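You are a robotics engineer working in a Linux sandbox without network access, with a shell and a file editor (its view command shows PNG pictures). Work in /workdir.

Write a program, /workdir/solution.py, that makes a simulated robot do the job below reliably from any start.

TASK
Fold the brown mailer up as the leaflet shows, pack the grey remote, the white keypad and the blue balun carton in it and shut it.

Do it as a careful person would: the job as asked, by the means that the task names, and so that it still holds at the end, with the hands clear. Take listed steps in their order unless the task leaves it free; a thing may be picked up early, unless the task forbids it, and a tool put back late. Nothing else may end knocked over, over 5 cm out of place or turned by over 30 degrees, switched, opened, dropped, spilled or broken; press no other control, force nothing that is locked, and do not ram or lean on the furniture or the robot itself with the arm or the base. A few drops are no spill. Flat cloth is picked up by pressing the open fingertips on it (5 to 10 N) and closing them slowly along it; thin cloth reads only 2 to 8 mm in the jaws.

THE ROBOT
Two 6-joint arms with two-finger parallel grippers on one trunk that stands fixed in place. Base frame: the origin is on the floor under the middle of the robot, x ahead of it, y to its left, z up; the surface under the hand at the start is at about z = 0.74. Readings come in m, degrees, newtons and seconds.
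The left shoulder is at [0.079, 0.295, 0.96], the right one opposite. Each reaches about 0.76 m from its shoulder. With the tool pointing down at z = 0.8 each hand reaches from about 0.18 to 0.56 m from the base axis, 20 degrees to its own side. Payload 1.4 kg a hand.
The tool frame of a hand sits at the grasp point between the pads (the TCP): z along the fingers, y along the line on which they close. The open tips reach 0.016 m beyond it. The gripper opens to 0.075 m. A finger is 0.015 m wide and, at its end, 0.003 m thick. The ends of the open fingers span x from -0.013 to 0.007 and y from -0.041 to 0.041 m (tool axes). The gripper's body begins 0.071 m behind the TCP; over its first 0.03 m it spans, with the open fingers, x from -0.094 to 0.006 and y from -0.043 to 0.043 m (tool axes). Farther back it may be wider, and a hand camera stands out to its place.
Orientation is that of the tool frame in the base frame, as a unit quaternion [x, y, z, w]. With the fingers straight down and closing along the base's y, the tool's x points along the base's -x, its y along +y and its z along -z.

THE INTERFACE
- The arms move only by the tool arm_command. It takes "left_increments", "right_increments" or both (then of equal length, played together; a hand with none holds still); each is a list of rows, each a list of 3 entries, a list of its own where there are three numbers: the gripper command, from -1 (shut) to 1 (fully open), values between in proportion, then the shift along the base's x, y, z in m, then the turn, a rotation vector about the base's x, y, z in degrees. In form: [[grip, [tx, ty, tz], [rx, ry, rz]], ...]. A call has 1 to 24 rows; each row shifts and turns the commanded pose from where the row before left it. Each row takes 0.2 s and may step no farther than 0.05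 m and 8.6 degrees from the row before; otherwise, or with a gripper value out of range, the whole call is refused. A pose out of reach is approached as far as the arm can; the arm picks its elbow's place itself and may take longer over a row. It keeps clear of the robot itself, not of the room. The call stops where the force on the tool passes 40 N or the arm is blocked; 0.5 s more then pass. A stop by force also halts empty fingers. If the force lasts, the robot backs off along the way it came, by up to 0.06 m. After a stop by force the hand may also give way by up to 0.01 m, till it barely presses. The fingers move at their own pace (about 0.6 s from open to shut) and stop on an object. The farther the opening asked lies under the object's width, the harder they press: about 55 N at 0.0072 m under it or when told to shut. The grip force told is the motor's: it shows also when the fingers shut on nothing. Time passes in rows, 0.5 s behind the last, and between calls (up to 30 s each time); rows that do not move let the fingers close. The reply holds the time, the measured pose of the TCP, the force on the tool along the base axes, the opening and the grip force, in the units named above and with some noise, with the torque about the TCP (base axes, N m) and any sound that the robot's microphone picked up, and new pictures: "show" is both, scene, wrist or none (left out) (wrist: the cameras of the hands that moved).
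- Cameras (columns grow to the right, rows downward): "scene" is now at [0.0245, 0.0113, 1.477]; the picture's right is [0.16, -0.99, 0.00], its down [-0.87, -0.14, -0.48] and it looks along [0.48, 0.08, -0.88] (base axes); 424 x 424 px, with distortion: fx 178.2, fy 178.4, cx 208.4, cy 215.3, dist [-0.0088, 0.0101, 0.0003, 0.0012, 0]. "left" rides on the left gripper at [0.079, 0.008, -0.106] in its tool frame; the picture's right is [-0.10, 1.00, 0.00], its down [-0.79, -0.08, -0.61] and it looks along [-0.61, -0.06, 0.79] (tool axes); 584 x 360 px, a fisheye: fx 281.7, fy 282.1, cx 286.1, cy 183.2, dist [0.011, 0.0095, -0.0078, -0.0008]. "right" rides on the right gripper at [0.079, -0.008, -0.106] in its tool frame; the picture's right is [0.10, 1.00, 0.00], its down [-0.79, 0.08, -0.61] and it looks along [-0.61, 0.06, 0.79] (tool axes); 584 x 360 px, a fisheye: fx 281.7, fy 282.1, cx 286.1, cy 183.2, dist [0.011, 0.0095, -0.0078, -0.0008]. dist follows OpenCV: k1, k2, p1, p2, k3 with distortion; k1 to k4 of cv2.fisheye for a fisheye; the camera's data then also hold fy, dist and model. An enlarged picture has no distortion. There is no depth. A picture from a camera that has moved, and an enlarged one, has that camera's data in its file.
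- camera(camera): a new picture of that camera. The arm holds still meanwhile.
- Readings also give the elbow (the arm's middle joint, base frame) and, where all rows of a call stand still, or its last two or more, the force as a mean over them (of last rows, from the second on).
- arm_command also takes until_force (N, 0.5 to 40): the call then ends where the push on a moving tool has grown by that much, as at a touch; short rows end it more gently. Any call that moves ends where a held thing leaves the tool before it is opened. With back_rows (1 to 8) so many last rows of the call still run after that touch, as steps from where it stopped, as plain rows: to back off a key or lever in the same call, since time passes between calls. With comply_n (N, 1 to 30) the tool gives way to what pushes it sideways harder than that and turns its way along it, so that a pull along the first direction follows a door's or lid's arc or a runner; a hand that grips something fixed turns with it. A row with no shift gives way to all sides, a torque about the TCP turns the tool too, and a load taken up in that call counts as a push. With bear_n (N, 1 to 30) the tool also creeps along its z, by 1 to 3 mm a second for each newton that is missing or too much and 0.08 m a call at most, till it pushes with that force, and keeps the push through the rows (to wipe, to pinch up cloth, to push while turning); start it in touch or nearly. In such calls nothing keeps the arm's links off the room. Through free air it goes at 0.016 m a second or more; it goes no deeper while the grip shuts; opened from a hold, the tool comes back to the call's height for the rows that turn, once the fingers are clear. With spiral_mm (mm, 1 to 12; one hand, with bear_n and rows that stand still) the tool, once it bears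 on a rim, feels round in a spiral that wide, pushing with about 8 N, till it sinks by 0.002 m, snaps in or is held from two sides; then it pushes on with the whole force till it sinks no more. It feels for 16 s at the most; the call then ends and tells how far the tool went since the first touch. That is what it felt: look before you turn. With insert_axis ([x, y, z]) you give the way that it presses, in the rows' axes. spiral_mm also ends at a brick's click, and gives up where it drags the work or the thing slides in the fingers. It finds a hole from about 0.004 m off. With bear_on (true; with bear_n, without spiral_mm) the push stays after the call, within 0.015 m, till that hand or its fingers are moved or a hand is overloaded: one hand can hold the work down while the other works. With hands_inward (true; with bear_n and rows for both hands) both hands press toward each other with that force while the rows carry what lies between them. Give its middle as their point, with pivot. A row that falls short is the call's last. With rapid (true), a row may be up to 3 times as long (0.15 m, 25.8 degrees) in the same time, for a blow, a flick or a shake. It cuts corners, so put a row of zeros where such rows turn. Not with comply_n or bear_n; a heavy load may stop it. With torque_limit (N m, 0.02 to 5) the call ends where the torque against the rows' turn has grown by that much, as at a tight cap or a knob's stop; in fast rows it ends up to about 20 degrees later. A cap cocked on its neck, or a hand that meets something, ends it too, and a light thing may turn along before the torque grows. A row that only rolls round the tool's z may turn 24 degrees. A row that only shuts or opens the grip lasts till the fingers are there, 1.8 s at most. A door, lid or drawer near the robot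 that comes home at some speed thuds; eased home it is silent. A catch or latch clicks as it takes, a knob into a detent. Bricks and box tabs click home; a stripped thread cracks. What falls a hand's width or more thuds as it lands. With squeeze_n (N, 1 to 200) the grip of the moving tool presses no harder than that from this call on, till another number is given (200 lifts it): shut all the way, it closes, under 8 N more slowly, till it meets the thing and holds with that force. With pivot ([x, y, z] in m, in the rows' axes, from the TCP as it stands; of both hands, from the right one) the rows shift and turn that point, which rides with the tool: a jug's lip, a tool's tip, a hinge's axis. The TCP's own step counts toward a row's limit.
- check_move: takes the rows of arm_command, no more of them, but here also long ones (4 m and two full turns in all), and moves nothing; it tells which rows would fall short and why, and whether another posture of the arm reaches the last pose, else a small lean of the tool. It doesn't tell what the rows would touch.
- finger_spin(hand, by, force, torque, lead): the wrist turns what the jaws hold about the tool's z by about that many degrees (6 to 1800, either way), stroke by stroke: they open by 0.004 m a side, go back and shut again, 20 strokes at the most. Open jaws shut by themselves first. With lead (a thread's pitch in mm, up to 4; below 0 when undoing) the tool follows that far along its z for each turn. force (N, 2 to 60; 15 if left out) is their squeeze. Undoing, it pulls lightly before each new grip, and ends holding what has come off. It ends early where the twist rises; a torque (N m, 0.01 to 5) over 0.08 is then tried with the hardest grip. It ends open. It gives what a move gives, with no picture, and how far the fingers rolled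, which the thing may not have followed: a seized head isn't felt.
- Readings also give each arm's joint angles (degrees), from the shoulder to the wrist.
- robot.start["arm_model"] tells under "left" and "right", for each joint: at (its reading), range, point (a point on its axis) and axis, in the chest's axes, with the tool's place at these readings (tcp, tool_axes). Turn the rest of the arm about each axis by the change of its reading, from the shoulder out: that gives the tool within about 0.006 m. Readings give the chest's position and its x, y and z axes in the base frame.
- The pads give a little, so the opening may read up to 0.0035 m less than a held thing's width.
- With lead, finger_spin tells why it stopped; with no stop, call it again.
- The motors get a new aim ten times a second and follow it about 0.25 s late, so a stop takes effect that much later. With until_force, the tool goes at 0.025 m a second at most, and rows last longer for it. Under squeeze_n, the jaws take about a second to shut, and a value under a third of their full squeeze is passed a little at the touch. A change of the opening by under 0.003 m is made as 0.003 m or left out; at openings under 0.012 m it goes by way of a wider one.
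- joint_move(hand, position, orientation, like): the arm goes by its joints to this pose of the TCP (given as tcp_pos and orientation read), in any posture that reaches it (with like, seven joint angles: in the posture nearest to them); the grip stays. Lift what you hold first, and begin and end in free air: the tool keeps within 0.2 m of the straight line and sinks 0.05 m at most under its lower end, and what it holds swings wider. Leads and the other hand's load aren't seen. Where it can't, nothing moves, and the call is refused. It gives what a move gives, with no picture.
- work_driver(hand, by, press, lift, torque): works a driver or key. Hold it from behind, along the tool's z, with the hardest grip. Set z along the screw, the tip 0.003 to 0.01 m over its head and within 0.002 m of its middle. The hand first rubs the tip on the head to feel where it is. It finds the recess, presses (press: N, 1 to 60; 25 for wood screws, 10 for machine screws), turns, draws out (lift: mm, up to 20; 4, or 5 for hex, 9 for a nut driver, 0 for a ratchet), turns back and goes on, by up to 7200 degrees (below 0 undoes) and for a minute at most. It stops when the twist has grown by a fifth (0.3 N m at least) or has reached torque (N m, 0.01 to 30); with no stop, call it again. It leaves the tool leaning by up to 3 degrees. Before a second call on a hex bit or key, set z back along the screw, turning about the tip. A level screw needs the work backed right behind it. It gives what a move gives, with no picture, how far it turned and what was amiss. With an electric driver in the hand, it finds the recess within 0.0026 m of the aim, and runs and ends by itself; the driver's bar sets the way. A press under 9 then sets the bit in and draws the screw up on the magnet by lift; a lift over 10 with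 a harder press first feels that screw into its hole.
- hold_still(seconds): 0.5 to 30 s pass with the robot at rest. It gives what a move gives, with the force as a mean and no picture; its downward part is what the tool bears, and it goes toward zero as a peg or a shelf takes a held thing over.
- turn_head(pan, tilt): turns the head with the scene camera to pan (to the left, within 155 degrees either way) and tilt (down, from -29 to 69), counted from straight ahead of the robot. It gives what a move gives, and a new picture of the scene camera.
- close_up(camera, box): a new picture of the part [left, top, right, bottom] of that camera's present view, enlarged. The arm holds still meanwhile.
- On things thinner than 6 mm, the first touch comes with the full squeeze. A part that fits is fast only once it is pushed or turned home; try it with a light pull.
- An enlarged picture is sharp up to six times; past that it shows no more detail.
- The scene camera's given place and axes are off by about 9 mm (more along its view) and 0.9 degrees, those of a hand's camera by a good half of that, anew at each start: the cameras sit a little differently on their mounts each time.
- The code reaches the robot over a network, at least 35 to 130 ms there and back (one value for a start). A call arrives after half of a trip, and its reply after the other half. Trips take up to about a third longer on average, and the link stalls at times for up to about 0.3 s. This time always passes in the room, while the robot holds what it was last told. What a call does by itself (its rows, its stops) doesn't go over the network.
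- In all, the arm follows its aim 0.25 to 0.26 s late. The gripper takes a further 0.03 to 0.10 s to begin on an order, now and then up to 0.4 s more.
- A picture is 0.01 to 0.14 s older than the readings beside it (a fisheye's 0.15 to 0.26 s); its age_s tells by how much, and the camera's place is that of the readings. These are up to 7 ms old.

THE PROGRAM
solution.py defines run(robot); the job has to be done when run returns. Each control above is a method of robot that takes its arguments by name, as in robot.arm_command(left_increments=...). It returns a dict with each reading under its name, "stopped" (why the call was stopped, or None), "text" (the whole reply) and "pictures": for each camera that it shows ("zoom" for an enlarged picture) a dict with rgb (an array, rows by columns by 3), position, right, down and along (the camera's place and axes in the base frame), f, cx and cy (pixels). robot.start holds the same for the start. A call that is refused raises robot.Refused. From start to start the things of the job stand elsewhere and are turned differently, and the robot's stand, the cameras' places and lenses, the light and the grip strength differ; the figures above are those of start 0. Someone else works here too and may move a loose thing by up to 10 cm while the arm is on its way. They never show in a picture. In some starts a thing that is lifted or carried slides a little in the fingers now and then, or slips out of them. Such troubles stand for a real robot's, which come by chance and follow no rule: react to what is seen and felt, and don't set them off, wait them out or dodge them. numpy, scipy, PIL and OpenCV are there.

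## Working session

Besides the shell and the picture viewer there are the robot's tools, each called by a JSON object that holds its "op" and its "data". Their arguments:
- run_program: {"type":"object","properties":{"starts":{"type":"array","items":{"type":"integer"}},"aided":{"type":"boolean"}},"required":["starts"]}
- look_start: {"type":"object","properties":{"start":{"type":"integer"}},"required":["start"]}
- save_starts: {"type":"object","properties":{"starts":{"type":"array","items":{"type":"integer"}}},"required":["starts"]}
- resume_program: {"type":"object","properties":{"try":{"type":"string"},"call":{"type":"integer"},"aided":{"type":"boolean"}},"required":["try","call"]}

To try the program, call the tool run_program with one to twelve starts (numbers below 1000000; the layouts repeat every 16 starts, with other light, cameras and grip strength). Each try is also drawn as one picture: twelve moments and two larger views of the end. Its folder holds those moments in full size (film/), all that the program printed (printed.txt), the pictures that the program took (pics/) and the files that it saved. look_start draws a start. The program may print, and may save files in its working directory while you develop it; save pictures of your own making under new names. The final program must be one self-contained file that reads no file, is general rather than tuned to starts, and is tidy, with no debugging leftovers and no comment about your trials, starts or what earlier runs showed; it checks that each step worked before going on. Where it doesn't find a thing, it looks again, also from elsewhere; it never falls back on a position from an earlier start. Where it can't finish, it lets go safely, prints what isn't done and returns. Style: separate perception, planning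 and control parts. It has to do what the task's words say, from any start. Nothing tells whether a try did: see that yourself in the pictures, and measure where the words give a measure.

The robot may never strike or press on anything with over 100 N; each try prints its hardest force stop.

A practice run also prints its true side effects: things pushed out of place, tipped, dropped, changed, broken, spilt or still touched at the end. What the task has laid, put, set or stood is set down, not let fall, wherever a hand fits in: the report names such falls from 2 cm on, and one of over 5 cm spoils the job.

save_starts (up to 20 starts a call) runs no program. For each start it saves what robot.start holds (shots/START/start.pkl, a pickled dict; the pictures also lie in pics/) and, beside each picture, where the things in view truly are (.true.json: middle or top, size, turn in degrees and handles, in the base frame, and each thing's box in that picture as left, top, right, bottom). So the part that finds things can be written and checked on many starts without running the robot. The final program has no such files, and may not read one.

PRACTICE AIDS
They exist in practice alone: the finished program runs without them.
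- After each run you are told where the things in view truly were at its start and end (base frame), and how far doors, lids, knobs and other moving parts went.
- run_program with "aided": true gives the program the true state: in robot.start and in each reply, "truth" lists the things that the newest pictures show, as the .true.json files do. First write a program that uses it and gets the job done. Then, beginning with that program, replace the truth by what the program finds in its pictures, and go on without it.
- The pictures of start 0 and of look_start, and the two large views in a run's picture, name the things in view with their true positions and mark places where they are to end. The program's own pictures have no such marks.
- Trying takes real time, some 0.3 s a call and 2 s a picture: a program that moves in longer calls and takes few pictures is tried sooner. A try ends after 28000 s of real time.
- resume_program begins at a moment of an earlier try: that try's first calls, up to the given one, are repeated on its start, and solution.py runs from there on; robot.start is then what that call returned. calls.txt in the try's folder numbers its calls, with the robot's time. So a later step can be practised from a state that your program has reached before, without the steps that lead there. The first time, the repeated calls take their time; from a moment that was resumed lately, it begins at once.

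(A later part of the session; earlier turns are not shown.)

View /workdir/pics/m.png

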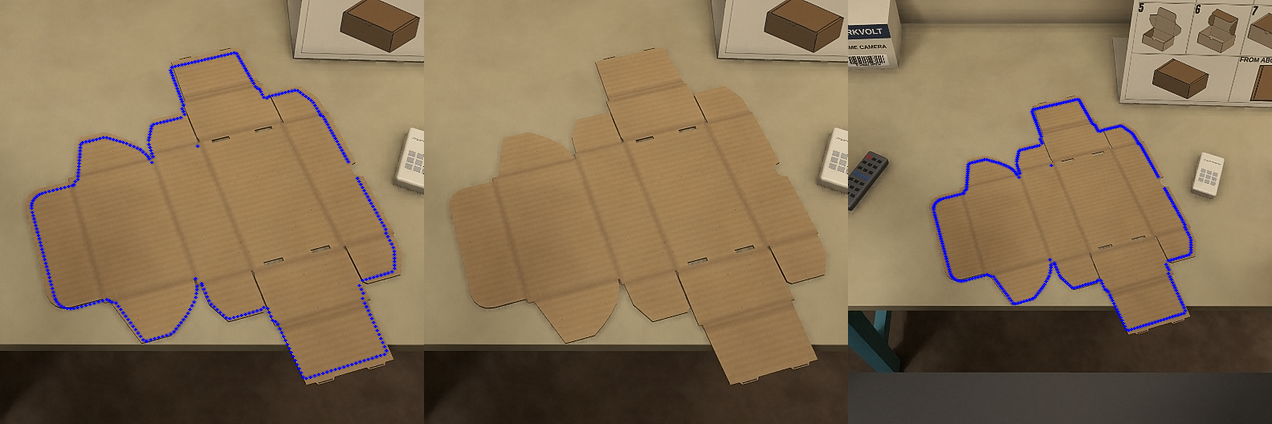

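```bash
cd /workdir && cat src/c1_vision.py src/c2_calibration.py; cat dev/vb.py; ls dev shots | head -120 | tr '\n' ' '
```

```text
# ---------------------------------------------------------------------------
# Perception: pictures and edges
# ---------------------------------------------------------------------------

class Setback(Exception):
    """A step did not go as planned."""


def rows_unit(v):
    return v / (np.linalg.norm(v, axis=-1, keepdims=True) + 1e-9)


def rows_dot(a, b):
    return (a * b).sum(-1)


def sample(image, pixels):
    """Values of an image at any array of pixel positions; NaN outside it."""
    flat = np.asarray(pixels, np.float32).reshape(-1, 2)
    block = np.zeros((-(-len(flat) // 1024) * 1024 or 1024, 2), np.float32)
    block[:len(flat)] = flat
    values = cv2.remap(image, block.reshape(-1, 1024, 2), None, cv2.INTER_LINEAR, borderValue=np.nan)
    return values.reshape(-1)[:len(flat)].reshape(np.shape(pixels)[:-1])


def given_camera(picture):
    axes = np.column_stack([picture[k] for k in ('right', 'down', 'along')]).astype(float)
    return Pose(Rotation.from_matrix(axes).as_matrix(), 1000 * np.array(picture['position']))


class View:
    """A picture with its lens and the camera's place (axes: right, down, along). Balls mark what the arms hide."""

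    def __init__(self, picture, camera=None, balls=()):
        self.rgb = np.asarray(picture['rgb'])
        self.camera = camera or given_camera(picture)
        self.focus = vec(picture['f'], picture.get('fy', picture['f']))
        self.centre = vec(picture['cx'], picture['cy'])
        self.fisheye = picture.get('model') == 'fisheye'
        self.distortion = np.array(picture.get('dist', np.zeros(5)), float)
        smooth = np.log(cv2.GaussianBlur(self.rgb.astype(np.float32), (0, 0), 0.7) + 8)
        self.redness = smooth[..., 0] - smooth[..., 1]
        self.yellowness = smooth[..., 1] - smooth[..., 2]
        self.light = smooth.mean(-1)
        self.grey = cv2.GaussianBlur(self.rgb.astype(np.float32).mean(-1), (0, 0), 0.7)
        self.hidden = self._behind(balls)
        dark = self.light < np.percentile(self.light, 80) - 1.15
        self.card_redness = np.where(dark | self.hidden, np.float32(np.nan), self.redness)

    def _behind(self, balls):
        mask, angles = np.zeros(self.light.shape, np.uint8), np.arange(0, 360, 20)
        for *middle, radius in balls:
            sight = vec(*middle) - self.camera.p
            if sight @ self.camera.R[:, 2] > radius + 10:
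                across = unit(np.cross(sight, self.camera.R[:, 1]))
                ring = middle + radius * (np.outer(cos(angles), across) + np.outer(sin(angles), np.cross(unit(sight), across)))
                cv2.fillConvexPoly(mask, np.clip(self.pixels(ring), -9999, 9999).astype(np.int32), 1)
        return mask > 0

    def pixels(self, points, camera=None):
        x, y, z = np.moveaxis((camera or self.camera).inverse()(points), -1, 0)
        k = self.distortion
        if self.fisheye:
            r = np.hypot(x, y) + 1e-9
            t = np.arctan2(r, z)
            scale = np.minimum(t, 1.6) * (1 + np.polyval([k[3], k[2], k[1], k[0], 0], np.minimum(t, 1.3) ** 2)) / r
            a, b = x * scale, y * scale
        else:
            a, b = x / np.maximum(z, 1), y / np.maximum(z, 1)
            r2 = a * a + b * b
            scale = 1 + r2 * (k[0] + r2 * (k[1] + r2 * k[4]))
            a, b = (a * scale + 2 * k[2] * a * b + k[3] * (r2 + 2 * a * a),
                    b * scale + 2 * k[3] * a * b + k[2] * (r2 + 2 * b * b))
        return np.stack([a, b], -1) * self.focus + self.centre

    def normals(self, points, directions, camera=None):
        """Pixels of edge points and the unit directions in the picture across those edges."""
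        pixels = self.pixels(points, camera)
        return pixels, rows_unit(self.pixels(points + directions, camera) - pixels)


def find_edges(image, pixels, normals, reach, least, signed=True):
    """Looks along each normal for the steepest drop. Gives its offset in pixels and its steepness (0: none)."""
    steps = np.arange(-reach - 1.5, reach + 1.6, 0.5)
    profile = sample(image, pixels[:, None] + steps[:, None] * normals[:, None])
    drop = (profile[:, :-4] - profile[:, 4:]) / 2
    drop, steps = np.nan_to_num(drop if signed else np.abs(drop)), steps[2:-2]
    best = 1 + (drop * (1 - 0.4 * (steps / reach) ** 2))[:, 1:-1].argmax(1)
    before, peak, after = (drop[np.arange(len(best)), best + k] for k in (-1, 0, 1))
    shift = 0.25 * (before - after) / np.minimum(before - 2 * peak + after, -1e-6)
    return steps[best] + np.clip(shift, -0.5, 0.5), np.where((peak > least) & (before > 0) & (after > 0), peak, 0.0)


def solve(residuals, guess, spread, rounds=3, soft=1.0, start=None):
    """Robust least squares for parameters expected within spread of a guess. Gives them and their uncertainty."""
    guess, spread = np.asarray(guess, float), np.asarray(spread, float)
    x = guess.copy() if start is None else np.array(start, float)
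    now = residuals(x)
    slopes = np.column_stack([(residuals(x + 0.02 * step) - now) / 0.02 for step in np.eye(len(x))])
    for _ in range(rounds):
        weights = 1 / (1 + (now / soft) ** 2)
        curvature = slopes.T @ (weights[:, None] * slopes) + np.diag(spread ** -2.0)
        x = x - np.linalg.solve(curvature, slopes.T @ (weights * now) + (x - guess) / spread ** 2)
        now = residuals(x)
    return x, np.sqrt(np.diag(np.linalg.inv(curvature)))


# ---------------------------------------------------------------------------
# Perception: the mailer's edges as a camera sees them
# ---------------------------------------------------------------------------

PANEL_NAMES = list(PANELS)


def make_rim(spacing=5.0):
    """Points along every panel's outline: panel number, place and direction of the outline."""
    rim = []
    for number, (_, _, _, outline) in enumerate(PANELS.values()):
        for a, b in zip(outline, np.roll(outline, -1, 0)):
            count = max(1, round(norm(b - a) / spacing))
            rim += [(number, *(a + (b - a) * (k + 0.5) / count), CARD / 2, *unit(b - a), 0) for k in range(count)]
    rim = np.array(rim)
    return rim[:, 0].astype(int), rim[:, 1:4], rim[:, 4:7]


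RIM_PANEL, RIM_POINT, RIM_TANGENT = make_rim()
PANEL_BOUNDS = [ConvexHull(outline).equations for _, _, _, outline in PANELS.values()]


def panel_depths(frames, eye, points):
    """For each panel and each sight line through a point: how far behind the point it meets the panel, or NaN."""
    depths = []
    for frame, bounds in zip(frames.values(), PANEL_BOUNDS):
        back = frame.inverse()
        origin, ray = back(eye), back(points) - back(eye)
        t = (CARD / 2 - origin[2]) / np.where(np.abs(ray[:, 2]) < 1e-6, 1e-6, ray[:, 2])
        inside = ((origin[:2] + t[:, None] * ray[:, :2]) @ bounds[:, :2].T + bounds[:, 2]).max(1) < 0.3
        depths.append(np.where(inside & (t > 0), (t - 1) * np.linalg.norm(ray, axis=1), np.nan))
    return np.array(depths)


class Rim:
    """The edge points of the mailer that are in sight from eye; skyline marks those with no card behind them."""

    def __init__(self, frames, eye):
        R = np.array([f.R for f in frames.values()])[RIM_PANEL]
        self.panel, self.local = RIM_PANEL, RIM_POINT
        tangent, normal = np.einsum('nij,nj->ni', R, RIM_TANGENT), R[:, :, 2]
        sight = rows_unit(self.points(frames) - eye)
        across = rows_unit(np.cross(tangent, sight))
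        across *= np.sign(rows_dot(across, np.cross(tangent, normal)))[:, None]
        self.local = RIM_POINT + np.outer(np.sign(rows_dot(across, normal)), UP * CARD / 2)
        points = self.points(frames)
        own = np.arange(len(frames))[:, None] == RIM_PANEL
        hidden = ((panel_depths(frames, eye, points) < -5) & ~own).any(0)
        beside = np.fmin(panel_depths(frames, eye, points + 1.5 * across), panel_depths(frames, eye, points + 4 * across))
        keep = ~hidden & ~(beside < 12).any(0) & (np.abs(rows_dot(tangent, sight)) < 0.95)
        self.panel, self.local, self.across = RIM_PANEL[keep], self.local[keep], across[keep]
        self.skyline = np.isnan(beside).all(0)[keep]
        self.length = np.sqrt(1 - rows_dot(tangent, sight)[keep] ** 2)
        self.cut = (rows_dot(np.cross(tangent, normal), -sight) > 0.3)[keep]

    def points(self, frames):
        R, p = np.array([f.R for f in frames.values()]), np.array([f.p for f in frames.values()])
        return np.einsum('nij,nj->ni', R[self.panel], self.local) + p[self.panel]


def outline_match(view, points, across, camera, reach):
    """Pairs outline points with edges of card colour. Gives the paired points' numbers, pixels and normals."""
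    pixels, normals = view.normals(points, across, camera)
    offsets, strength = find_edges(view.card_redness, pixels, normals, reach, 0.012)
    found = np.flatnonzero(strength)
    return found, (pixels + offsets[:, None] * normals)[found], normals[found]


def locate_camera(view, place, doubt=8.0):
    """Where a camera truly is, from the flat blank at place. Also gives the blank's points and their pixels."""
    frames = panel_frames(place, {})
    rim = Rim(frames, view.camera.p)
    points, across = rim.points(frames)[rim.skyline], rim.across[rim.skyline]
    pan = np.arange(-doubt, doubt + 0.1, 1.0)
    trials = [nudged(view.camera, (0, 0, 0, a, b, c)) for a in pan for b in pan for c in pan[::2]]
    band = np.stack([points[::3] - 6 * across[::3], points[::3] + 6 * across[::3]])
    seen = sample(view.card_redness, np.array([view.pixels(band, camera) for camera in trials]))
    camera = trials[np.nansum(np.clip(seen[:, 0] - seen[:, 1], -0.1, 0.1), 1).argmax()]
    for reach in (12, 8, 5, 3, 3):
        found, pixels, normals = outline_match(view, points, across, camera, reach)
        change, _ = solve(lambda x: rows_dot(view.pixels(points[found], nudged(camera, x)) - pixels, normals),
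                          np.zeros(6), (10, 10, 10, 3, 3, 3), soft=reach / 4)
        camera = nudged(camera, change)
    good = np.abs(rows_dot(view.pixels(points[found], camera) - pixels, normals)) < 1.5
    return camera, (place.inverse()(points[found][good]), pixels[good], normals[good])


# ---------------------------------------------------------------------------
# Perception: calibration of the hands and cameras on the flat blank
# ---------------------------------------------------------------------------

def finger_outline():
    """Points on the open fingers' outline as their camera sees it, and directions that lead off the fingers."""
    outer = zip((11, 6, 0, -8, -16, -24, -32, -40, -48), (3.6, 4.4, 5.5, 6.9, 9.2, 12.6, 15.9, 19.2, 22.5))
    inner = zip((12, 6, 0, -8, -16, -24, -32), (-6.2, -11.7, -16.9, -22.2, -27.4, -32.6, -37.9))
    one = [((6, OPEN / 2 + y, z), (0, 0.3, -1), (0, 1, 0)) for z, y in outer]
    one += [((x, OPEN / 2, z), (-0.87, 0, -1), (0, -1, 0)) for z, x in inner]
    one += [((6, OPEN / 2 + 1.2, 14.5), (0, 1, 0), (0, 0, 1))]
    return np.concatenate([np.array(one), np.array(one) * (1, -1, 1)]).transpose(1, 0, 2)


def locate_mount(views, nominal):
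    """Where a hand camera truly sits in its tool frame, from the fingers in its pictures."""
    view, darkness = views[0], -np.mean([v.grey for v in views], 0)
    points, tangents, outward = finger_outline()
    change = np.zeros(6)
    for reach in (20, 12, 6, 3, 3):
        camera = nudged(nominal, change)
        pixels, along = view.normals(points, tangents, camera)
        normals = along[:, ::-1] * (1, -1)
        normals *= np.sign(rows_dot(normals, view.pixels(points + outward, camera) - pixels))[:, None]
        offsets, strength = find_edges(darkness, pixels, normals, reach, 5)
        edges = pixels + offsets[:, None] * normals
        change, _ = solve(lambda x: (strength > 0) * rows_dot(view.pixels(points, nudged(nominal, x)) - edges, normals) / 0.4,
                          np.zeros(6), (3.2, 3.2, 6, 0.35, 0.35, 0.35), soft=reach, start=change)
    return nudged(nominal, change)


def fit_arms(sightings, mounts, place):
    """Fits both arms' errors and the blank's place to sightings (side, read tool, view, matched blank edges)."""
    def unpack(x):
        chest, arms = Pose(None, (0, 0, 960)), {}
        for side, own in zip(SIDES, x[9:].reshape(2, 12)):
            joint = Pose(None, shoulder(side))
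            stand = nudged(chest, x[3:9]) @ chest.inverse() @ nudged(joint, own[6:]) @ joint.inverse()
            arms[side] = ArmErrors(side, own[:6], stand)
        return arms, place @ flat_pose(*x[:3], z=0)

    def residuals(x):
        arms, blank = unpack(x)
        return np.concatenate([
            rows_dot(view.pixels(blank(points), arms[side].true(tool) @ mounts[side]) - pixels, normals) / 3
            for side, tool, view, (points, pixels, normals) in sightings])

    arm = (1, 1, 1, 2.5, 2.5, 2.5, 3, 3, 2, 0.35, 0.35, 0.35)
    spread = np.r_[30, 30, 3, 4, 4, 4, 0.6, 0.6, 0.6, arm, arm]
    x = np.zeros(len(spread))
    for soft in (30, 2):
        x, _ = solve(residuals, np.zeros(len(spread)), spread, soft=soft, start=x)
    return (*unpack(x), 3 * np.median(np.abs(residuals(x))))
import pickle,glob,sys,time,json
for f in sorted(glob.glob('/workdir/src/*.py')): exec(compile(open(f).read(),f,'exec'))
np.set_printoptions(precision=2,suppress=True,linewidth=200)
def overlay(view,frames,camera=None,scale=2):
    camera=camera or view.camera; im=cv2.resize(view.rgb[:,:,::-1],None,fx=scale,fy=scale,interpolation=cv2.INTER_CUBIC).copy()
    rim=Rim(frames,camera.p)
    for (u,v),s in zip((view.pixels(rim.points(frames),camera)+0.5)*scale-0.5,rim.skyline):
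        if abs(u)<5000 and abs(v)<5000: cv2.circle(im,(int(u*8),int(v*8)),8,(255,0,0) if s else (0,160,0),-1,cv2.LINE_AA,3)
    return im
def montage(ims,cols,path='/workdir/pics/m.png'):
    H=max(i.shape[0] for i in ims);W=max(i.shape[1] for i in ims); M=np.zeros((H*(-(-len(ims)//cols)),W*min(cols,len(ims)),3),np.uint8)
    for k,im in enumerate(ims): M[k//cols*H:k//cols*H+im.shape[0],k%cols*W:k%cols*W+im.shape[1]]=im
    cv2.imwrite(path,M)
def toolof(r,s):
    n=HAND_NAME[s]; return Pose(Rotation.from_quat(r[n+'_orientation']).as_matrix(),1000*np.array(r[n+'_tcp_pos']))
dev: cab.py cal48.pkl cal49.pkl cal8.py ck.py dq-1.npy dq1.npy dr.py e1.py e2.py e3.py e4.py e5.py e6.py e7.py exp.py g1.py it.py it2.py iv.pkl iv.py iv3.py kin.py l.sh lastdefs.py lib0.py lk.py ll.sh mk.sh model0.py mont.py off.py pm.py rec.py rp.py s.py s1.py sh.py sh2.py sub.py sv.py t1.py t10.py t2.py t3.py t4.py t5.py t6.py t7.py t8.py t9.py tr.py util.py v1.py v2.py v3.py v4.py v5.py v6.py v7.py v8.py v9.py vb.py w1.py w10.py w11.py w12.py w13.py w2.py w3.py w4.py w5.py w6.py w7.py w8.py w9.py wrap.py x1.py x2.py x3.py x4.py x5.py x6.py x7.py x_bad.py x_peel.py x_rest.py x_shut.py x_wing.py xh.py xl.py  shots: 0 1 10 11 12 13 14 15 16 17 18 19 2 20 21 22 23 24 25 26 27 28 29 3 30 31 
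```

```bash
cd /workdir && cat src/d1_routes.py; grep -A14 -- "-- the left back ear" runs/121_start133/log.txt runs/121_start135/log.txt runs/121_start137/log.txt -h | cut -c1-170;  grep -A8 -- "-- the right back ear" runs/121_start142/log.txt runs/121_start136/log.txt -h | cut -c1-170
```

```text
# ---------------------------------------------------------------------------
# Planning: ways through free air
# ---------------------------------------------------------------------------

DOWN = pointing(0, 0)
SAFE = 25.0


def rest_pose(side):
    return Pose(DOWN, (300, -330 * side, 930))


def aside_pose(side):
    return Pose(DOWN, (240, -480 * side, 960))


def lookouts(side):
    """Poses from which a hand's camera sees its half of the table, and round the mailer."""
    return [rest_pose(side), Pose(pointing(30 * side, 10), (440, -320 * side, 930))]


def mailer_points(place, folds):
    """Points all over the mailer."""
    points = []
    for frame, bounds, (_, _, _, outline) in zip(panel_frames(place, folds).values(), PANEL_BOUNDS, PANELS.values()):
        grid = np.stack(np.meshgrid(*(np.linspace(a, b, 2 + int((b - a) / 12)) for a, b in zip(outline.min(0), outline.max(0)))), -1).reshape(-1, 2)
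        grid = np.vstack([grid[(grid @ bounds[:, :2].T + bounds[:, 2]).max(1) < 0.1], outline])
        points.append(frame(np.column_stack([grid, np.full(len(grid), CARD / 2)])))
    return np.vstack(points)


def fence_points(plan, free):
    """Whatever stands behind the free part of the table, or beside its ends, may be tall: points of fences along there."""
    columns = [j for j in range(free.shape[1]) if free[:, j].sum() * plan.cell > 200]
    feet = [plan.xy[np.flatnonzero(free[:, j])[-1], j] for j in columns]
    behind = [(max(x, 620), y, TABLE_Z + z) for x, y in feet[::4] for z in range(0, 300, 20)]
    ends = (feet[0][1] - 160, feet[-1][1] + 160)
    return np.array(behind + [(x, y, TABLE_Z + z) for y in ends for x in range(440, 700, 20) for z in range(0, 180, 20)])


class Room:
    """What one arm has to keep clear of: the table, points of things on it, the other arm and the robot itself."""

    def __init__(self, side, gap, points, other_arm):
        self.side, self.gap, self.things, self.other_arm = side, gap, cKDTree(points), other_arm

    def clearance(self, tool):
        balls = arm_balls(self.side, tool, self.gap)
        middles, radii = balls[:, :3], balls[:, 3]
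        nearest = np.minimum(self.things.query(middles)[0], middles[:, 2] - TABLE_Z)
        apart = ball_gaps(balls, self.other_arm).min() - 10
        return min((nearest - radii).min(), apart, body_clearance(balls), 6 * joint_margin(self.side, tool))

    def route(self, start, goal):
        """Poses that lead from start to goal by the shortest way that is about as clear as its ends allow."""
        rest, outward = rest_pose(self.side), vec(-0.4, -self.side, 0.3)
        stops = [start, goal, rest]
        for end in (start, goal):
            stops += [end.shifted(70 * UP), end.shifted(-70 * end.R[:, 2]), end.shifted(90 * outward),
                      Pose(end.R, rest.p), Pose(end.R, vec(340, end.p[1], 900))]
        room = [min(SAFE, self.clearance(pose)) for pose in stops]
        ends = {0: room[0], 1: room[1]}

        def cost(i, j):
            a, b = stops[i], stops[j]
            length = norm(b.p - a.p) + 2 * norm(turn_vector(b.R @ a.R.T)) + 40
            if checked.get((i, j)) is None:
                return length
            return length + checked[i, j]

        def crowding(i, j):
            poses = between(self.side, stops[i], stops[j], 20, 10)
            total = 0.0
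            for pose in poses:
                allowed = min([SAFE] + [c + 0.2 * norm(pose.p - stops[k].p) for k, c in ends.items()])
                total += 5 * max(0.0, allowed - self.clearance(pose)) ** 2
            return total

        checked = {}
        while True:
            costs = np.array([[cost(i, j) if i != j else 0 for j in range(len(stops))] for i in range(len(stops))])
            came_from, way = dijkstra(costs, indices=0, return_predecessors=True)[1], [1]
            while way[0] != 0:
                way.insert(0, came_from[way[0]])
            fresh = [leg for leg in zip(way, way[1:]) if leg not in checked]
            if not fresh:
                return [stops[i] for i in way[1:]]
            checked.update({leg: crowding(*leg) for leg in fresh})


def viewpoints(room, mount, target, count):
    """Tool poses, as different in their joints as can be, from which a hand's camera looks at a target."""
    poses = []
    for azimuth in range(0, 360, 30):
        for tilt in (8, 22, 36, 50):
            for roll in range(0, 360, 30):
                R = pointing(azimuth, tilt, roll)
                sight = R @ mount.R[:, 2]
                tool = Pose(R, target - 330 * sight - R @ mount.p)
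                if sight[2] < -0.7 and tool.p[2] > 830 and tool.p[0] < 520 and joint_margin(room.side, tool) > 12:
                    poses += [tool] if room.clearance(tool) > 35 else []
    joints = np.array([joints_for(room.side, pose) for pose in poses]) * (2, 2, 2, 1.5, 1.5, 1)
    chosen = [np.linalg.norm(joints - joints.mean(0), axis=1).argmin()]
    while len(chosen) < count:
        chosen.append(np.linalg.norm(joints[:, None] - joints[chosen], axis=2).min(1).argmax())
    return [poses[i] for i in sorted(chosen, key=lambda i: joints[i, 5])]
runs/121_start133/log.txt:-- the left back ear folded #227
runs/121_start133/log.txt-  look #231  (403,-11,-90) q0.97 err 0,-0,-0.1 front=77/78? back=76/76?
runs/121_start133/log.txt-> pinch_wall 1 #231-239 t428 
runs/121_start133/log.txt-> shift_mailer 1 (400,-10,-90) #239-240 t429 
runs/121_start133/log.txt-  look #241  (402,-10,-90) q0.97 err -0,0,0.1 back=76/77
runs/121_start133/log.txt-> fold_ear -1 back #241-250 t455 
runs/121_start133/log.txt-  look #252  (398,-12,-91) q0.95 err -0,-1,-0.3 back=73/74 bearL=17/18?
runs/121_start133/log.txt-> fold_ear -1 back #252-260 t484 
runs/121_start133/log.txt-  look #262  (399,-11,-91) q0.96 err 1,-0,0.3 back=77/76 bearL=86/86
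runs/121_start133/log.txt--- the left front ear folded #262
runs/121_start133/log.txt-> fold_ear -1 front #262-268 t511 
runs/121_start133/log.txt-  look #270  (401,-11,-90) q0.96 err 0,-0,-0.3 back=77/76 fearL=92/93
runs/121_start133/log.txt--- the left outer folded #270
runs/121_start133/log.txt-> raise_side -1 #270-281 t538 
runs/121_start133/log.txt-  look #283  (399,-16,-92) q0.94 err 1,-1,0.2 back=77/76 outerL=48/47
--
runs/121_start135/log.txt:-- the left back ear folded #256
runs/121_start135/log.txt-  look #260  (404,-13,-90) q0.96 err -1,1,-0.5 front=73/74? back=73/74?
runs/121_start135/log.txt-> pinch_wall 1 #260-267 t459 
runs/121_start135/log.txt-> shift_mailer 1 (400,-10,-90) #267-268 t460 
runs/121_start135/log.txt-  look #269  (405,-12,-90) q0.94 err -0,0,-0.4 back=73/74
runs/121_start135/log.txt-> fold_ear -1 back #269-278 t486 
runs/121_start135/log.txt-  look #280  (404,-14,-92) q0.95 err -1,-1,-0.3 back=73/74 bearL=21/19?
runs/121_start135/log.txt-> fold_ear -1 back #280-288 t515 
runs/121_start135/log.txt-  look #290  (403,-13,-91) q0.96 err -0,0,0.1 back=75/75 bearL=84/84
runs/121_start135/log.txt--- the left front ear folded #290
runs/121_start135/log.txt-> fold_ear -1 front #290-299 t544 
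runs/121_start135/log.txt-  look #301  (406,-13,-91) q0.95 err -0,-0,-0.5 back=75/76 fearL=94/94
runs/121_start135/log.txt--- the left outer folded #301
runs/121_start135/log.txt-> raise_side -1 #301-313 t573 
runs/121_start135/log.txt-  look #315  (401,-16,-91) q0.95 err -0,1,0.2 back=75/76 outerL=47/46
--
runs/121_start137/log.txt:-- the left back ear folded #268
runs/121_start137/log.txt-  look #272  (403,-12,-90) q0.97 err 1,0,0.2 front=74/75? back=73/74?
runs/121_start137/log.txt-> pinch_wall 1 #272-280 t478 
runs/121_start137/log.txt-> shift_mailer 1 (400,-10,-90) #280-281 t479 
runs/121_start137/log.txt-  look #282  (406,-13,-91) q0.97 err 1,-0,0.4 back=73/74
runs/121_start137/log.txt-> fold_ear -1 back #282-291 t505 
runs/121_start137/log.txt-  look #293  (405,-15,-93) q0.97 err 1,-0,0.2 back=74/74 bearL=6/5
runs/121_start137/log.txt-> fold_ear -1 back #293-301 t534 
runs/121_start137/log.txt-  look #303  (403,-13,-91) q0.97 err 1,-0,-0.4 back=73/74 bearL=87/86
runs/121_start137/log.txt--- the left front ear folded #303
runs/121_start137/log.txt-> fold_ear -1 front #303-309 t561 
runs/121_start137/log.txt-  look #311  (406,-13,-92) q0.96 err 0,-1,0.3 back=73/74 fearL=94/95
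runs/121_start137/log.txt--- the left outer folded #311
runs/121_start137/log.txt-> raise_side -1 #311-320 t586 
runs/121_start137/log.txt-  look #322  (403,-15,-92) q0.95 err 1,-1,-0.2 back=73/74 outerL=47/47
runs/121_start142/log.txt:-- the right back ear folded #287
runs/121_start142/log.txt-> pinch_wall -1 #287-295 t482 
runs/121_start142/log.txt-> shift_mailer -1 (400,-10,-90) #295-296 t484 
runs/121_start142/log.txt-  look #297  (405,-11,-89) q0.95 err -1,0,-0.7 back=78/80
runs/121_start142/log.txt-> fold_ear 1 back #297-306 t509 
runs/121_start142/log.txt-  look #308  (404,-9,-89) q0.96 err -1,-0,-0.3 back=77/79 bearR=15/12?
runs/121_start142/log.txt-> fold_ear 1 back #308-317 t539 
runs/121_start142/log.txt-  look #319  (403,-10,-89) q0.97 err -1,0,-0.9 back=74/76 bearR=86/85
runs/121_start142/log.txt--- the right front ear folded #319
--
runs/121_start136/log.txt:-- the right back ear folded #225
runs/121_start136/log.txt-> pinch_wall -1 #225-232 t385 
runs/121_start136/log.txt-> shift_mailer -1 (400,-10,-90) #232-233 t387 
runs/121_start136/log.txt-  look #234  (406,-10,-89) q0.97 err 0,1,0.1 back=79/79
runs/121_start136/log.txt-> fold_ear 1 back #234-243 t413 
runs/121_start136/log.txt-  look #245  (404,-11,-90) q0.96 err 1,1,0.3 back=73/73 bearR=87/86
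runs/121_start136/log.txt--- the right front ear folded #245
runs/121_start136/log.txt-> fold_ear 1 front #245-253 t442 
runs/121_start136/log.txt-  look #255  (406,-9,-90) q0.96 err 0,1,0.6 back=73/73 fearR=95/91grep: -h: No such file or directory
grep: -h: No such file or directory
```

```bash
cd /workdir && cat dev/tr.py; python3 dev/tr.py 121_start133 -1 241 260 floor 0 bearL back; python3 dev/tr.py 121_start137 -1 282 293 floor 0 bearL back; sed -n 1,60p src/b_model.py
```

```text
exec(open('/workdir/dev/lk.py').read().split("if __name__")[0])
np.set_printoptions(precision=0,suppress=True,linewidth=200)
def trace(run_,side,a,b,frame='floor',jaw=1,keys=()):
    ks=sorted(int(f.split('_')[-1][:-4]) for f in glob.glob(rundir(run_)+'/state_*.b64')); k,job,G,*_=state(run_,max([k for k in ks if k<=a and k>0] or [ks[-1]]))
    L=[L for L in looks(run_) if L['n']<=a]; P,f=(Pose(*L[-1]['out'][:2]),L[-1]['out'][2]) if L else (job.eyes.place,job.eyes.folds)
    for c in recs(run_):
        if a<=c['n']<=b and 'left_tcp_pos' in c['r']:
            rd=c['r']; n=HAND_NAME[side]; T=job.arms.errors[side].true(toolof(rd,side)); g=1000*rd[n+'_finger_gap']; po=Poses(side,P,f)
            t=c['box']; bx='' if not t else 'box %.0f %.0f %.0f'%(1000*t['centre'][0],1000*t['centre'][1],t['yaw'])+(' tilt%d'%t['tilt'] if t['tilt']>1 else '')
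            print(c['n'],c['name'][:4],po.where(T,jaw*g/2,panel_frames(P,f)[frame]),'gap%.0f'%g,'F',P.R.T@rd[n+'_ft_force']*(side,1,1),' '.join('%s%s%.0f'%(k,'=' if k in c['fresh'] else '?',c['ang'].get(k,np.nan)) for k in keys),bx,(rd['stopped'] or '')[11:45],rd.get('heard',''))
if __name__=='__main__' and sys.argv[0].endswith('tr.py'):
    a=sys.argv; trace(a[1],int(a[2]),int(a[3]),int(a[4]),a[5],int(a[6]),a[7:])
242 arm_ [180.  90.  15.] gap0 F [-1. -4.  0.] bearL=-7 back=77 box 404 -5 -89  
243 hold [177.  87.  19.] gap0 F [ 0. -0.  2.] bearL=-7 back=77 box 404 -5 -89  
244 arm_ [177.  87.  20.] gap0 F [0. 2. 1.] bearL=-7 back=77 box 404 -5 -89  
245 hold [176.  87.  20.] gap0 F [ 0.  2. -0.] bearL=-7 back=77 box 404 -5 -89  
246 arm_ [175.  84.  18.] gap0 F [ 2.  7. -3.] bearL=-7 back=77 box 404 -5 -89  
247 arm_ [136.  75.  15.] gap0 F [ 8. 10. -2.] bearL=-8 back=76 box 401 -10 -92  
248 arm_ [62. 36. 28.] gap0 F [ 2. -4.  2.] bearL=24 back=77 box 401 -8 -90  
249 hold [64. 36. 26.] gap0 F [-0.  0.  1.] bearL=23 back=77 box 401 -8 -90  
250 arm_ [139.  -7.  86.] gap0 F [-1.  0. -1.] bearL=18 back=74 box 401 -8 -90  
251 arm_ [ 337. -100.  171.] gap0 F [-1. -4. -1.] bearL?18 back=74 box 401 -8 -90  
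253 arm_ [173.  86.  16.] gap0 F [-1. -6.  2.] bearL=18 back=74 box 401 -7 -90  
254 hold [170.  83.  19.] gap0 F [ -1. -10.   2.] bearL=18 back=74 box 401 -7 -90  
255 arm_ [172.  86.  20.] gap0 F [-1. -6.  2.] bearL=18 back=74 box 401 -7 -90  
256 hold [172.  86.  20.] gap0 F [-1. -5.  2.] bearL=18 back=74 box 401 -7 -90  
257 arm_ [124.  76.  18.] gap0 F [-0. -1. -2.] bearL=18 back=74 box 401 -7 -90  
258 arm_ [61. 34. 27.] gap0 F [ 3. -4.  3.] bearL=144 back=76 box 401 -7 -90  
259 hold [63. 35. 25.] gap0 F [ 2. -1.  0.] bearL=144 back=76 box 401 -7 -90  
260 arm_ [138.  -4.  86.] gap0 F [-1.  0. -3.] bearL=86 back=76 box 401 -6 -90  
283 arm_ [178.  88.  20.] gap0 F [-0. -5.  2.] bearL=-5 back=74 box 414 -15 -91  
284 hold [175.  85.  24.] gap0 F [-1. -9.  2.] bearL=-5 back=74 box 414 -15 -91  
285 arm_ [176.  87.  18.] gap0 F [ -2. -11.   3.] bearL=-5 back=74 box 414 -15 -91  
286 hold [176.  87.  18.] gap0 F [ -2. -10.   3.] bearL=-5 back=74 box 414 -15 -91  
287 arm_ [175.  84.  18.] gap0 F [ 0. 10. -2.] bearL=-5 back=74 box 414 -15 -91  
288 arm_ [137.  77.  14.] gap0 F [ 9.  1. -1.] bearL=-5 back=74 box 413 -18 -93  
289 arm_ [64. 36. 26.] gap0 F [ 3. -3.  3.] bearL=5 back=74 box 413 -18 -93  
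290 hold [65. 37. 25.] gap0 F [ 1. -1.  2.] bearL=5 back=74 box 413 -18 -93  
291 arm_ [139.  -7.  85.] gap0 F [-2.  1. -4.] bearL=5 back=74 box 413 -18 -93  
292 arm_ [ 338. -108.  171.] gap0 F [-1. -0. -3.] bearL=5 back=74 box 413 -17 -93  


# ---------------------------------------------------------------------------
# The mailer. Its frame lies on the table under the middle of its floor: x to the right, y toward the lid.
# Every panel is given where it lies in the flat blank; a fold is 0 when flat and 90 when the mailer is shut.
# ---------------------------------------------------------------------------

CARD = 3.0
HALF_WIDTH, HALF_DEPTH = 98.3, 56.5
LID_HINGE, LID_LENGTH, TUCK_LENGTH = vec(0, 56.5, 68.4), 109.4, 61.0


def spoke(angle):
    """A direction in the mailer's y-z plane: up at 0, toward the front at 90."""
    return vec(0, -sin(angle), cos(angle))


def arc(x, y, radius, angles):
    return [(x + radius * cos(a), y + radius * sin(a)) for a in angles]


def mirrored(points):
    return [(-x, y) for x, y in reversed(points)]


def make_panels():
    """name: (parent, point on the crease, axis of the fold, anticlockwise outline)."""
    middle = {
        'floor': (None, 0, [(98.3, -56.5), (98.3, 56.5)]),
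        'front': ('floor', -56.5, arc(0, -123, 11, (80, 50, 25, 0)) + [(94.8, -123), (94.8, -56.5)]),
        'back': ('floor', 56.5, [(94.8, 56.5), (94.8, 123.4)]),
        'lid': ('back', 123.4, [(87.1, 123.4), (87.1, 232.8)]),
        'tuck': ('lid', 232.8, [(82.3, 232.8)] + arc(62.3, 273.8, 20, (0, 22, 45, 68, 90)))}
    right = {
        'front ear': ('front', 94.8, [(94.8, -121), (121, -120), (146.5, -107), (146.5, -63), (143, -59.5), (94.8, -59.5)]),
        'back ear': ('back', 94.8, [(94.8, 59.5), (143, 59.5), (146.5, 63), (146.5, 107), (121, 120), (94.8, 121)]),
        'wing': ('lid', 87.1, [(87.1, 126.5), (100, 128.5), (113, 135.5), (128, 151), (144.5, 174), (144.5, 208), (87.1, 227)]),
        'outer': ('floor', 98.3, [(98.3, -57.5), (165.3, -57.5), (165.3, 57.5), (98.3, 57.5)]),
        'top': ('outer', 165.3, [(165.3, -53.6), (172.2, -53.6), (172.2, 53.6), (165.3, 53.6)]),
        'inner': ('top', 172.2, [(172.2, -53.6), (237, -50.7), (237, 50.7), (172.2, 53.6)])}
    panels = {name: (parent, vec(0, y, CARD / 2), vec(np.sign(y), 0, 0), np.array(half + mirrored(half)))
              for name, (parent, y, half) in middle.items()}
    for side in SIDES:
        for name, (parent, x, outline) in right.items():
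            panels[name, side] = ((parent, side) if parent in right else parent, vec(side * x, 0, CARD / 2), vec(0, -side, 0),
                                  np.array(outline if side > 0 else mirrored(outline)))
    return panels


PANELS = make_panels()


def panel_frames(place, folds):
    """Where each panel is when the floor lies at place and the creases are folded so far."""
    frames = {}
    for name, (parent, crease, axis, _) in PANELS.items():
        if parent is None:
            frames[name] = place
        else:
            R = turn(axis * folds.get(name, 0.0))
```

```bash
cd /workdir && sed -n '/-- the left wing/,$p' runs/121_start135/log.txt | cut -c1-150; echo; sed -n '/-- the keypad packed/,/-- the balun/p;/-- the lid folded/,$p' runs/121_start137/log.txt | cut -c1-150; echo;  sed -n '/-- the remote packed/,/-- the tuck/p' runs/121_start142/log.txt | cut -c1-150; grep -h "wing.=" runs/121_start13[367]/log.txt runs/121_start142/log.txt | cut -c1-120; grep -h STOP runs/121_start142/log.txt | cut -c1-200
```

```text
-- the left wing folded #527
> pinch_wall 1 #527-534 t930 
  look #535  (400,-8,-88) q0.99 err 1,-1,-0.4 lid=5/3
> fold_wing -1 #535-544 t951 
  look #546  (410,-7,-88) q0.91 err -1,8,-0.8 lid=3/-0? wingL=100/94?
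-- the right wing folded #546
  look #550  (403,-8,-88) q0.99 err -1,1,-0.7 front=89/89? lid=1/-0?
> pinch_wall -1 #550-558 t975 
  look #559  (401,-8,-88) q0.99 err -1,1,-0.3 lid=1/0
> fold_wing 1 #559-569 t997 
  look #571  (395,-4,-87) q0.99 err -0,1,0.2 lid=5/3 wingR=39/37?
> fold_wing 1 #571-580 t1022 
  look #582  (400,-4,-87) q1.00 err -1,1,-0.7 lid=3/-1 wingR=89/89?
-- the lid folded #582
> shift_mailer -1 (385,-10,-96) #582-583 t1028 
  look #587  (384,-10,-96) q0.99 err 0,1,-0.0 lid=-1/-1?
> break_lid 1 #587-600 t1063 
  look #602  (392,-8,-95) q0.98 err -0,1,0.2 lid=32/28?
-- the lid shut #602
> enter_tuck 1 #602-619 t1092 
  look #621  (396,-10,-105) q0.99 err 0,1,-0.5 lid=90/72 tuck=88/103
  look #623  (397,-8,-105) q0.99 err -2,1,-0.4 lid=71/72 tuck=98/103
> press_lid 1 #623-625 t1117 
  look #629  (386,-20,-106) q0.99 err 2,0,0.2 lid=72/91 tuck=102/88
  look #631  (388,-12,-107) q0.93 err -6,0,0.1 lid=86/91 tuck=85/88
DONE #632 t1133 cpu98

-- the keypad packed #462
  item #475 keypad None 
> take 1 keypad (0, -15, 15, -30, 30) #462-477 t827 
  NOTE 478 right hand out of reach, approached as far as the arm can : row 10 (row 10: the arm can't take that pose from this posture; short by 0.002 
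  NOTE 479 right hand out of reach, approached as far as the arm can : row 1 (row 1: the arm can't take that pose from this posture; short by 0.004 m 
> put_down (506,-500,-100) #477-483 t838 
  look #486  (382,-7,-89) q1.00 err 1,1,-0.2 lid=2/0?
  inside [3988, 184, 64]
  item #488 keypad (506,-508,89) err 2,6,8
  item #492 keypad (504,-504,83) err -2,3,2
  item #502 keypad None 
> take 1 keypad #489-504 t864 
> put_in 1 #504-513 t882 
  look #516  (382,-7,-89) q1.00 err 0,1,-0.2 lid=2/0?
  inside [1516, 3316, 0]
-- the balun carton packed #518
-- the lid folded #614
> shift_mailer -1 (385,-10,-96) #614-615 t1061 
  look #619  (387,-11,-95) q0.99 err 1,1,-0.2 lid=-2/-1?
> break_lid 1 #619-627 t1090 
  look #629  (391,-10,-96) q1.00 err -0,0,0.6 lid=28/27?
-- the lid shut #629
> enter_tuck 1 #629-646 t1119 
  look #648  (396,-12,-105) q0.99 err 2,0,0.1 lid=90/73 tuck=88/103
  look #650  (397,-7,-105) q0.95 err -3,0,0.3 lid=72/73 tuck=101/103
> press_lid 1 #650-652 t1144 
  look #656  (385,-19,-106) q1.00 err 3,1,0.1 lid=90/91 tuck=88/89
  look #658  (388,-11,-106) q0.70 err -6,1,0.0 lid=88/91 tuck=83/89
PRINT Setback, the lid shut: the lid does not look as it should
> withdraw #658-659 t1160 
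  look #661  (385,-19,-106) q0.99 err 2,1,-0.0 lid=90/91 tuck=88/89
  look #663  (386,-13,-106) q0.71 err -3,-0,-0.2 lid=87/91 tuck=84/89
DONE #664 t1174 cpu103

-- the remote packed #488
> take 1 remote (0, -15, 15, -30, 30) #488-503 t888 
> put_down (538,-356,-60) #503-508 t897 
  look #511  (386,-4,-88) q0.99 err -1,2,-0.3 lid=3/2?
  inside [0, 0, 0]
> take 1 remote #515-529 t920 
> put_in 0 #529-539 t942 
  look #542  (385,-4,-88) q0.99 err -1,2,-0.4 lid=4/2?
  inside [3820, 140, 64]
-- the keypad packed #545
  item #558 keypad None 
> take 1 keypad #545-560 t966 
> put_in 1 #560-568 t983 
  look #571  (386,-4,-88) q1.00 err -1,2,-0.3 lid=3/2?
  inside [920, 3288, 0]
-- the balun carton packed #573
> slide  11 #573-582 t1005 
  look #584  (385,-4,-88) q0.99 err -1,1,-0.3 lid=4/2?
  inside [896, 3176, 0]
  item #586 balun carton (578,-422,87) err 1,-1,-1
> slide  11 #586-593 t1020 
  look #595  (385,-4,-88) q0.98 err -1,1,-0.3 lid=4/2?
  inside [896, 3172, 0]
  item #597 balun carton (522,-370,88) err 2,-2,0
> take 1 balun carton #597-612 t1042 
> put_in 2 #612-620 t1057 
  look #623  (385,-4,-88) q0.99 err -1,2,-0.3 lid=4/2?
  inside [1700, 1728, 2004]
-- the tuck folded #624
  look #510  (389,-13,-90) q1.00 err 1,-1,-0.2 lid=-3/-6? wingL=92/92?
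  look #531  (392,-10,-90) q1.00 err 0,0,0.4 lid=1/-6? wingR=94/93?
  look #516  (390,-14,-90) q0.99 err 0,1,0.6 lid=-4/-6? wingL=101/96?
  look #539  (393,-15,-90) q0.99 err 1,1,-0.3 lid=0/-7? wingR=96/95?
  look #593  (385,-12,-91) q1.00 err 2,-1,0.4 lid=-3/-1 wingL=89/88?
  look #614  (389,-12,-90) q1.00 err 2,1,0.7 lid=-2/-1 wingR=95/94?
  look #672  (387,-7,-88) q0.98 err -2,-1,-0.6 lid=-3/-1 wingL=101/97?
  look #696  (391,-8,-87) q0.99 err -1,-1,-0.0 lid=-3/-6? wingR=94/92?
  STOP 408 stopped in row 1 (left hand): the held thing left the tool; the commanded pose is now the 
  STOP 410 stopped in row 1 (left hand): the held thing left the tool; the commanded pose is now the 
  STOP 461 stopped in row 1 (right hand): the held thing left the tool; the commanded pose is now the
  STOP 463 stopped in row 1 (right hand): the held thing left the tool; the commanded pose is now the
```

```bash
cd /workdir && python3 dev/lk.py 121_start137 658 663 650 121_start135 631 121_start136 $(grep look runs/121_start136/log.txt | tail -1 | sed 's/.*#\([0-9]*\).*/\1/') 121_start142 $(grep look runs/121_start142/log.txt | tail -1 | sed 's/.*#\([0-9]*\).*/\1/'); for s in 133 135 136 137 142; do grep look runs/121_start$s/log.txt | tail -2; done;  for s in 112 113 114 115 118; do grep look runs/116_start$s/log.txt | tail -1; done
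```

```text
  look #570  (410,-19,-101) q0.99 err 2,-0,0.4 lid=90/92 tuck=88/88
  look #572  (411,-18,-101) q0.92 err 0,0,-0.2 lid=88/92 tuck=73/88
  look #629  (386,-20,-106) q0.99 err 2,0,0.2 lid=72/91 tuck=102/88
  look #631  (388,-12,-107) q0.93 err -6,0,0.1 lid=86/91 tuck=85/88
  look #578  (387,-18,-104) q0.99 err 2,1,0.1 lid=90/92 tuck=88/88
  look #580  (388,-11,-104) q0.94 err -5,-0,-0.1 lid=87/92 tuck=84/88
  look #661  (385,-19,-106) q0.99 err 2,1,-0.0 lid=90/91 tuck=88/89
  look #663  (386,-13,-106) q0.71 err -3,-0,-0.2 lid=87/91 tuck=84/89
  look #742  (392,-21,-107) q0.99 err 0,1,-0.6 lid=90/90 tuck=88/89
  look #744  (394,-14,-108) q0.77 err -7,1,-1.3 lid=88/90 tuck=75/89
  look #791  (393,-7,-99) q0.96 err -4,0,-0.1 lid=86/91 tuck=84/88
  look #581  (410,-9,-97) q0.99 err -5,-0,0.5 lid=87/91 tuck=84/88
  look #730  (420,-11,-97) q0.70 err -4,-0,-0.1 lid=87/92 tuck=83/88
  look #630  (396,-11,-99) q0.95 err -4,-1,-0.5 lid=88/91 tuck=80/88 wingL=99/89
  look #676  (395,-21,-98) q0.99 err 4,0,-0.3 lid=87/91 tuck=78/88
```

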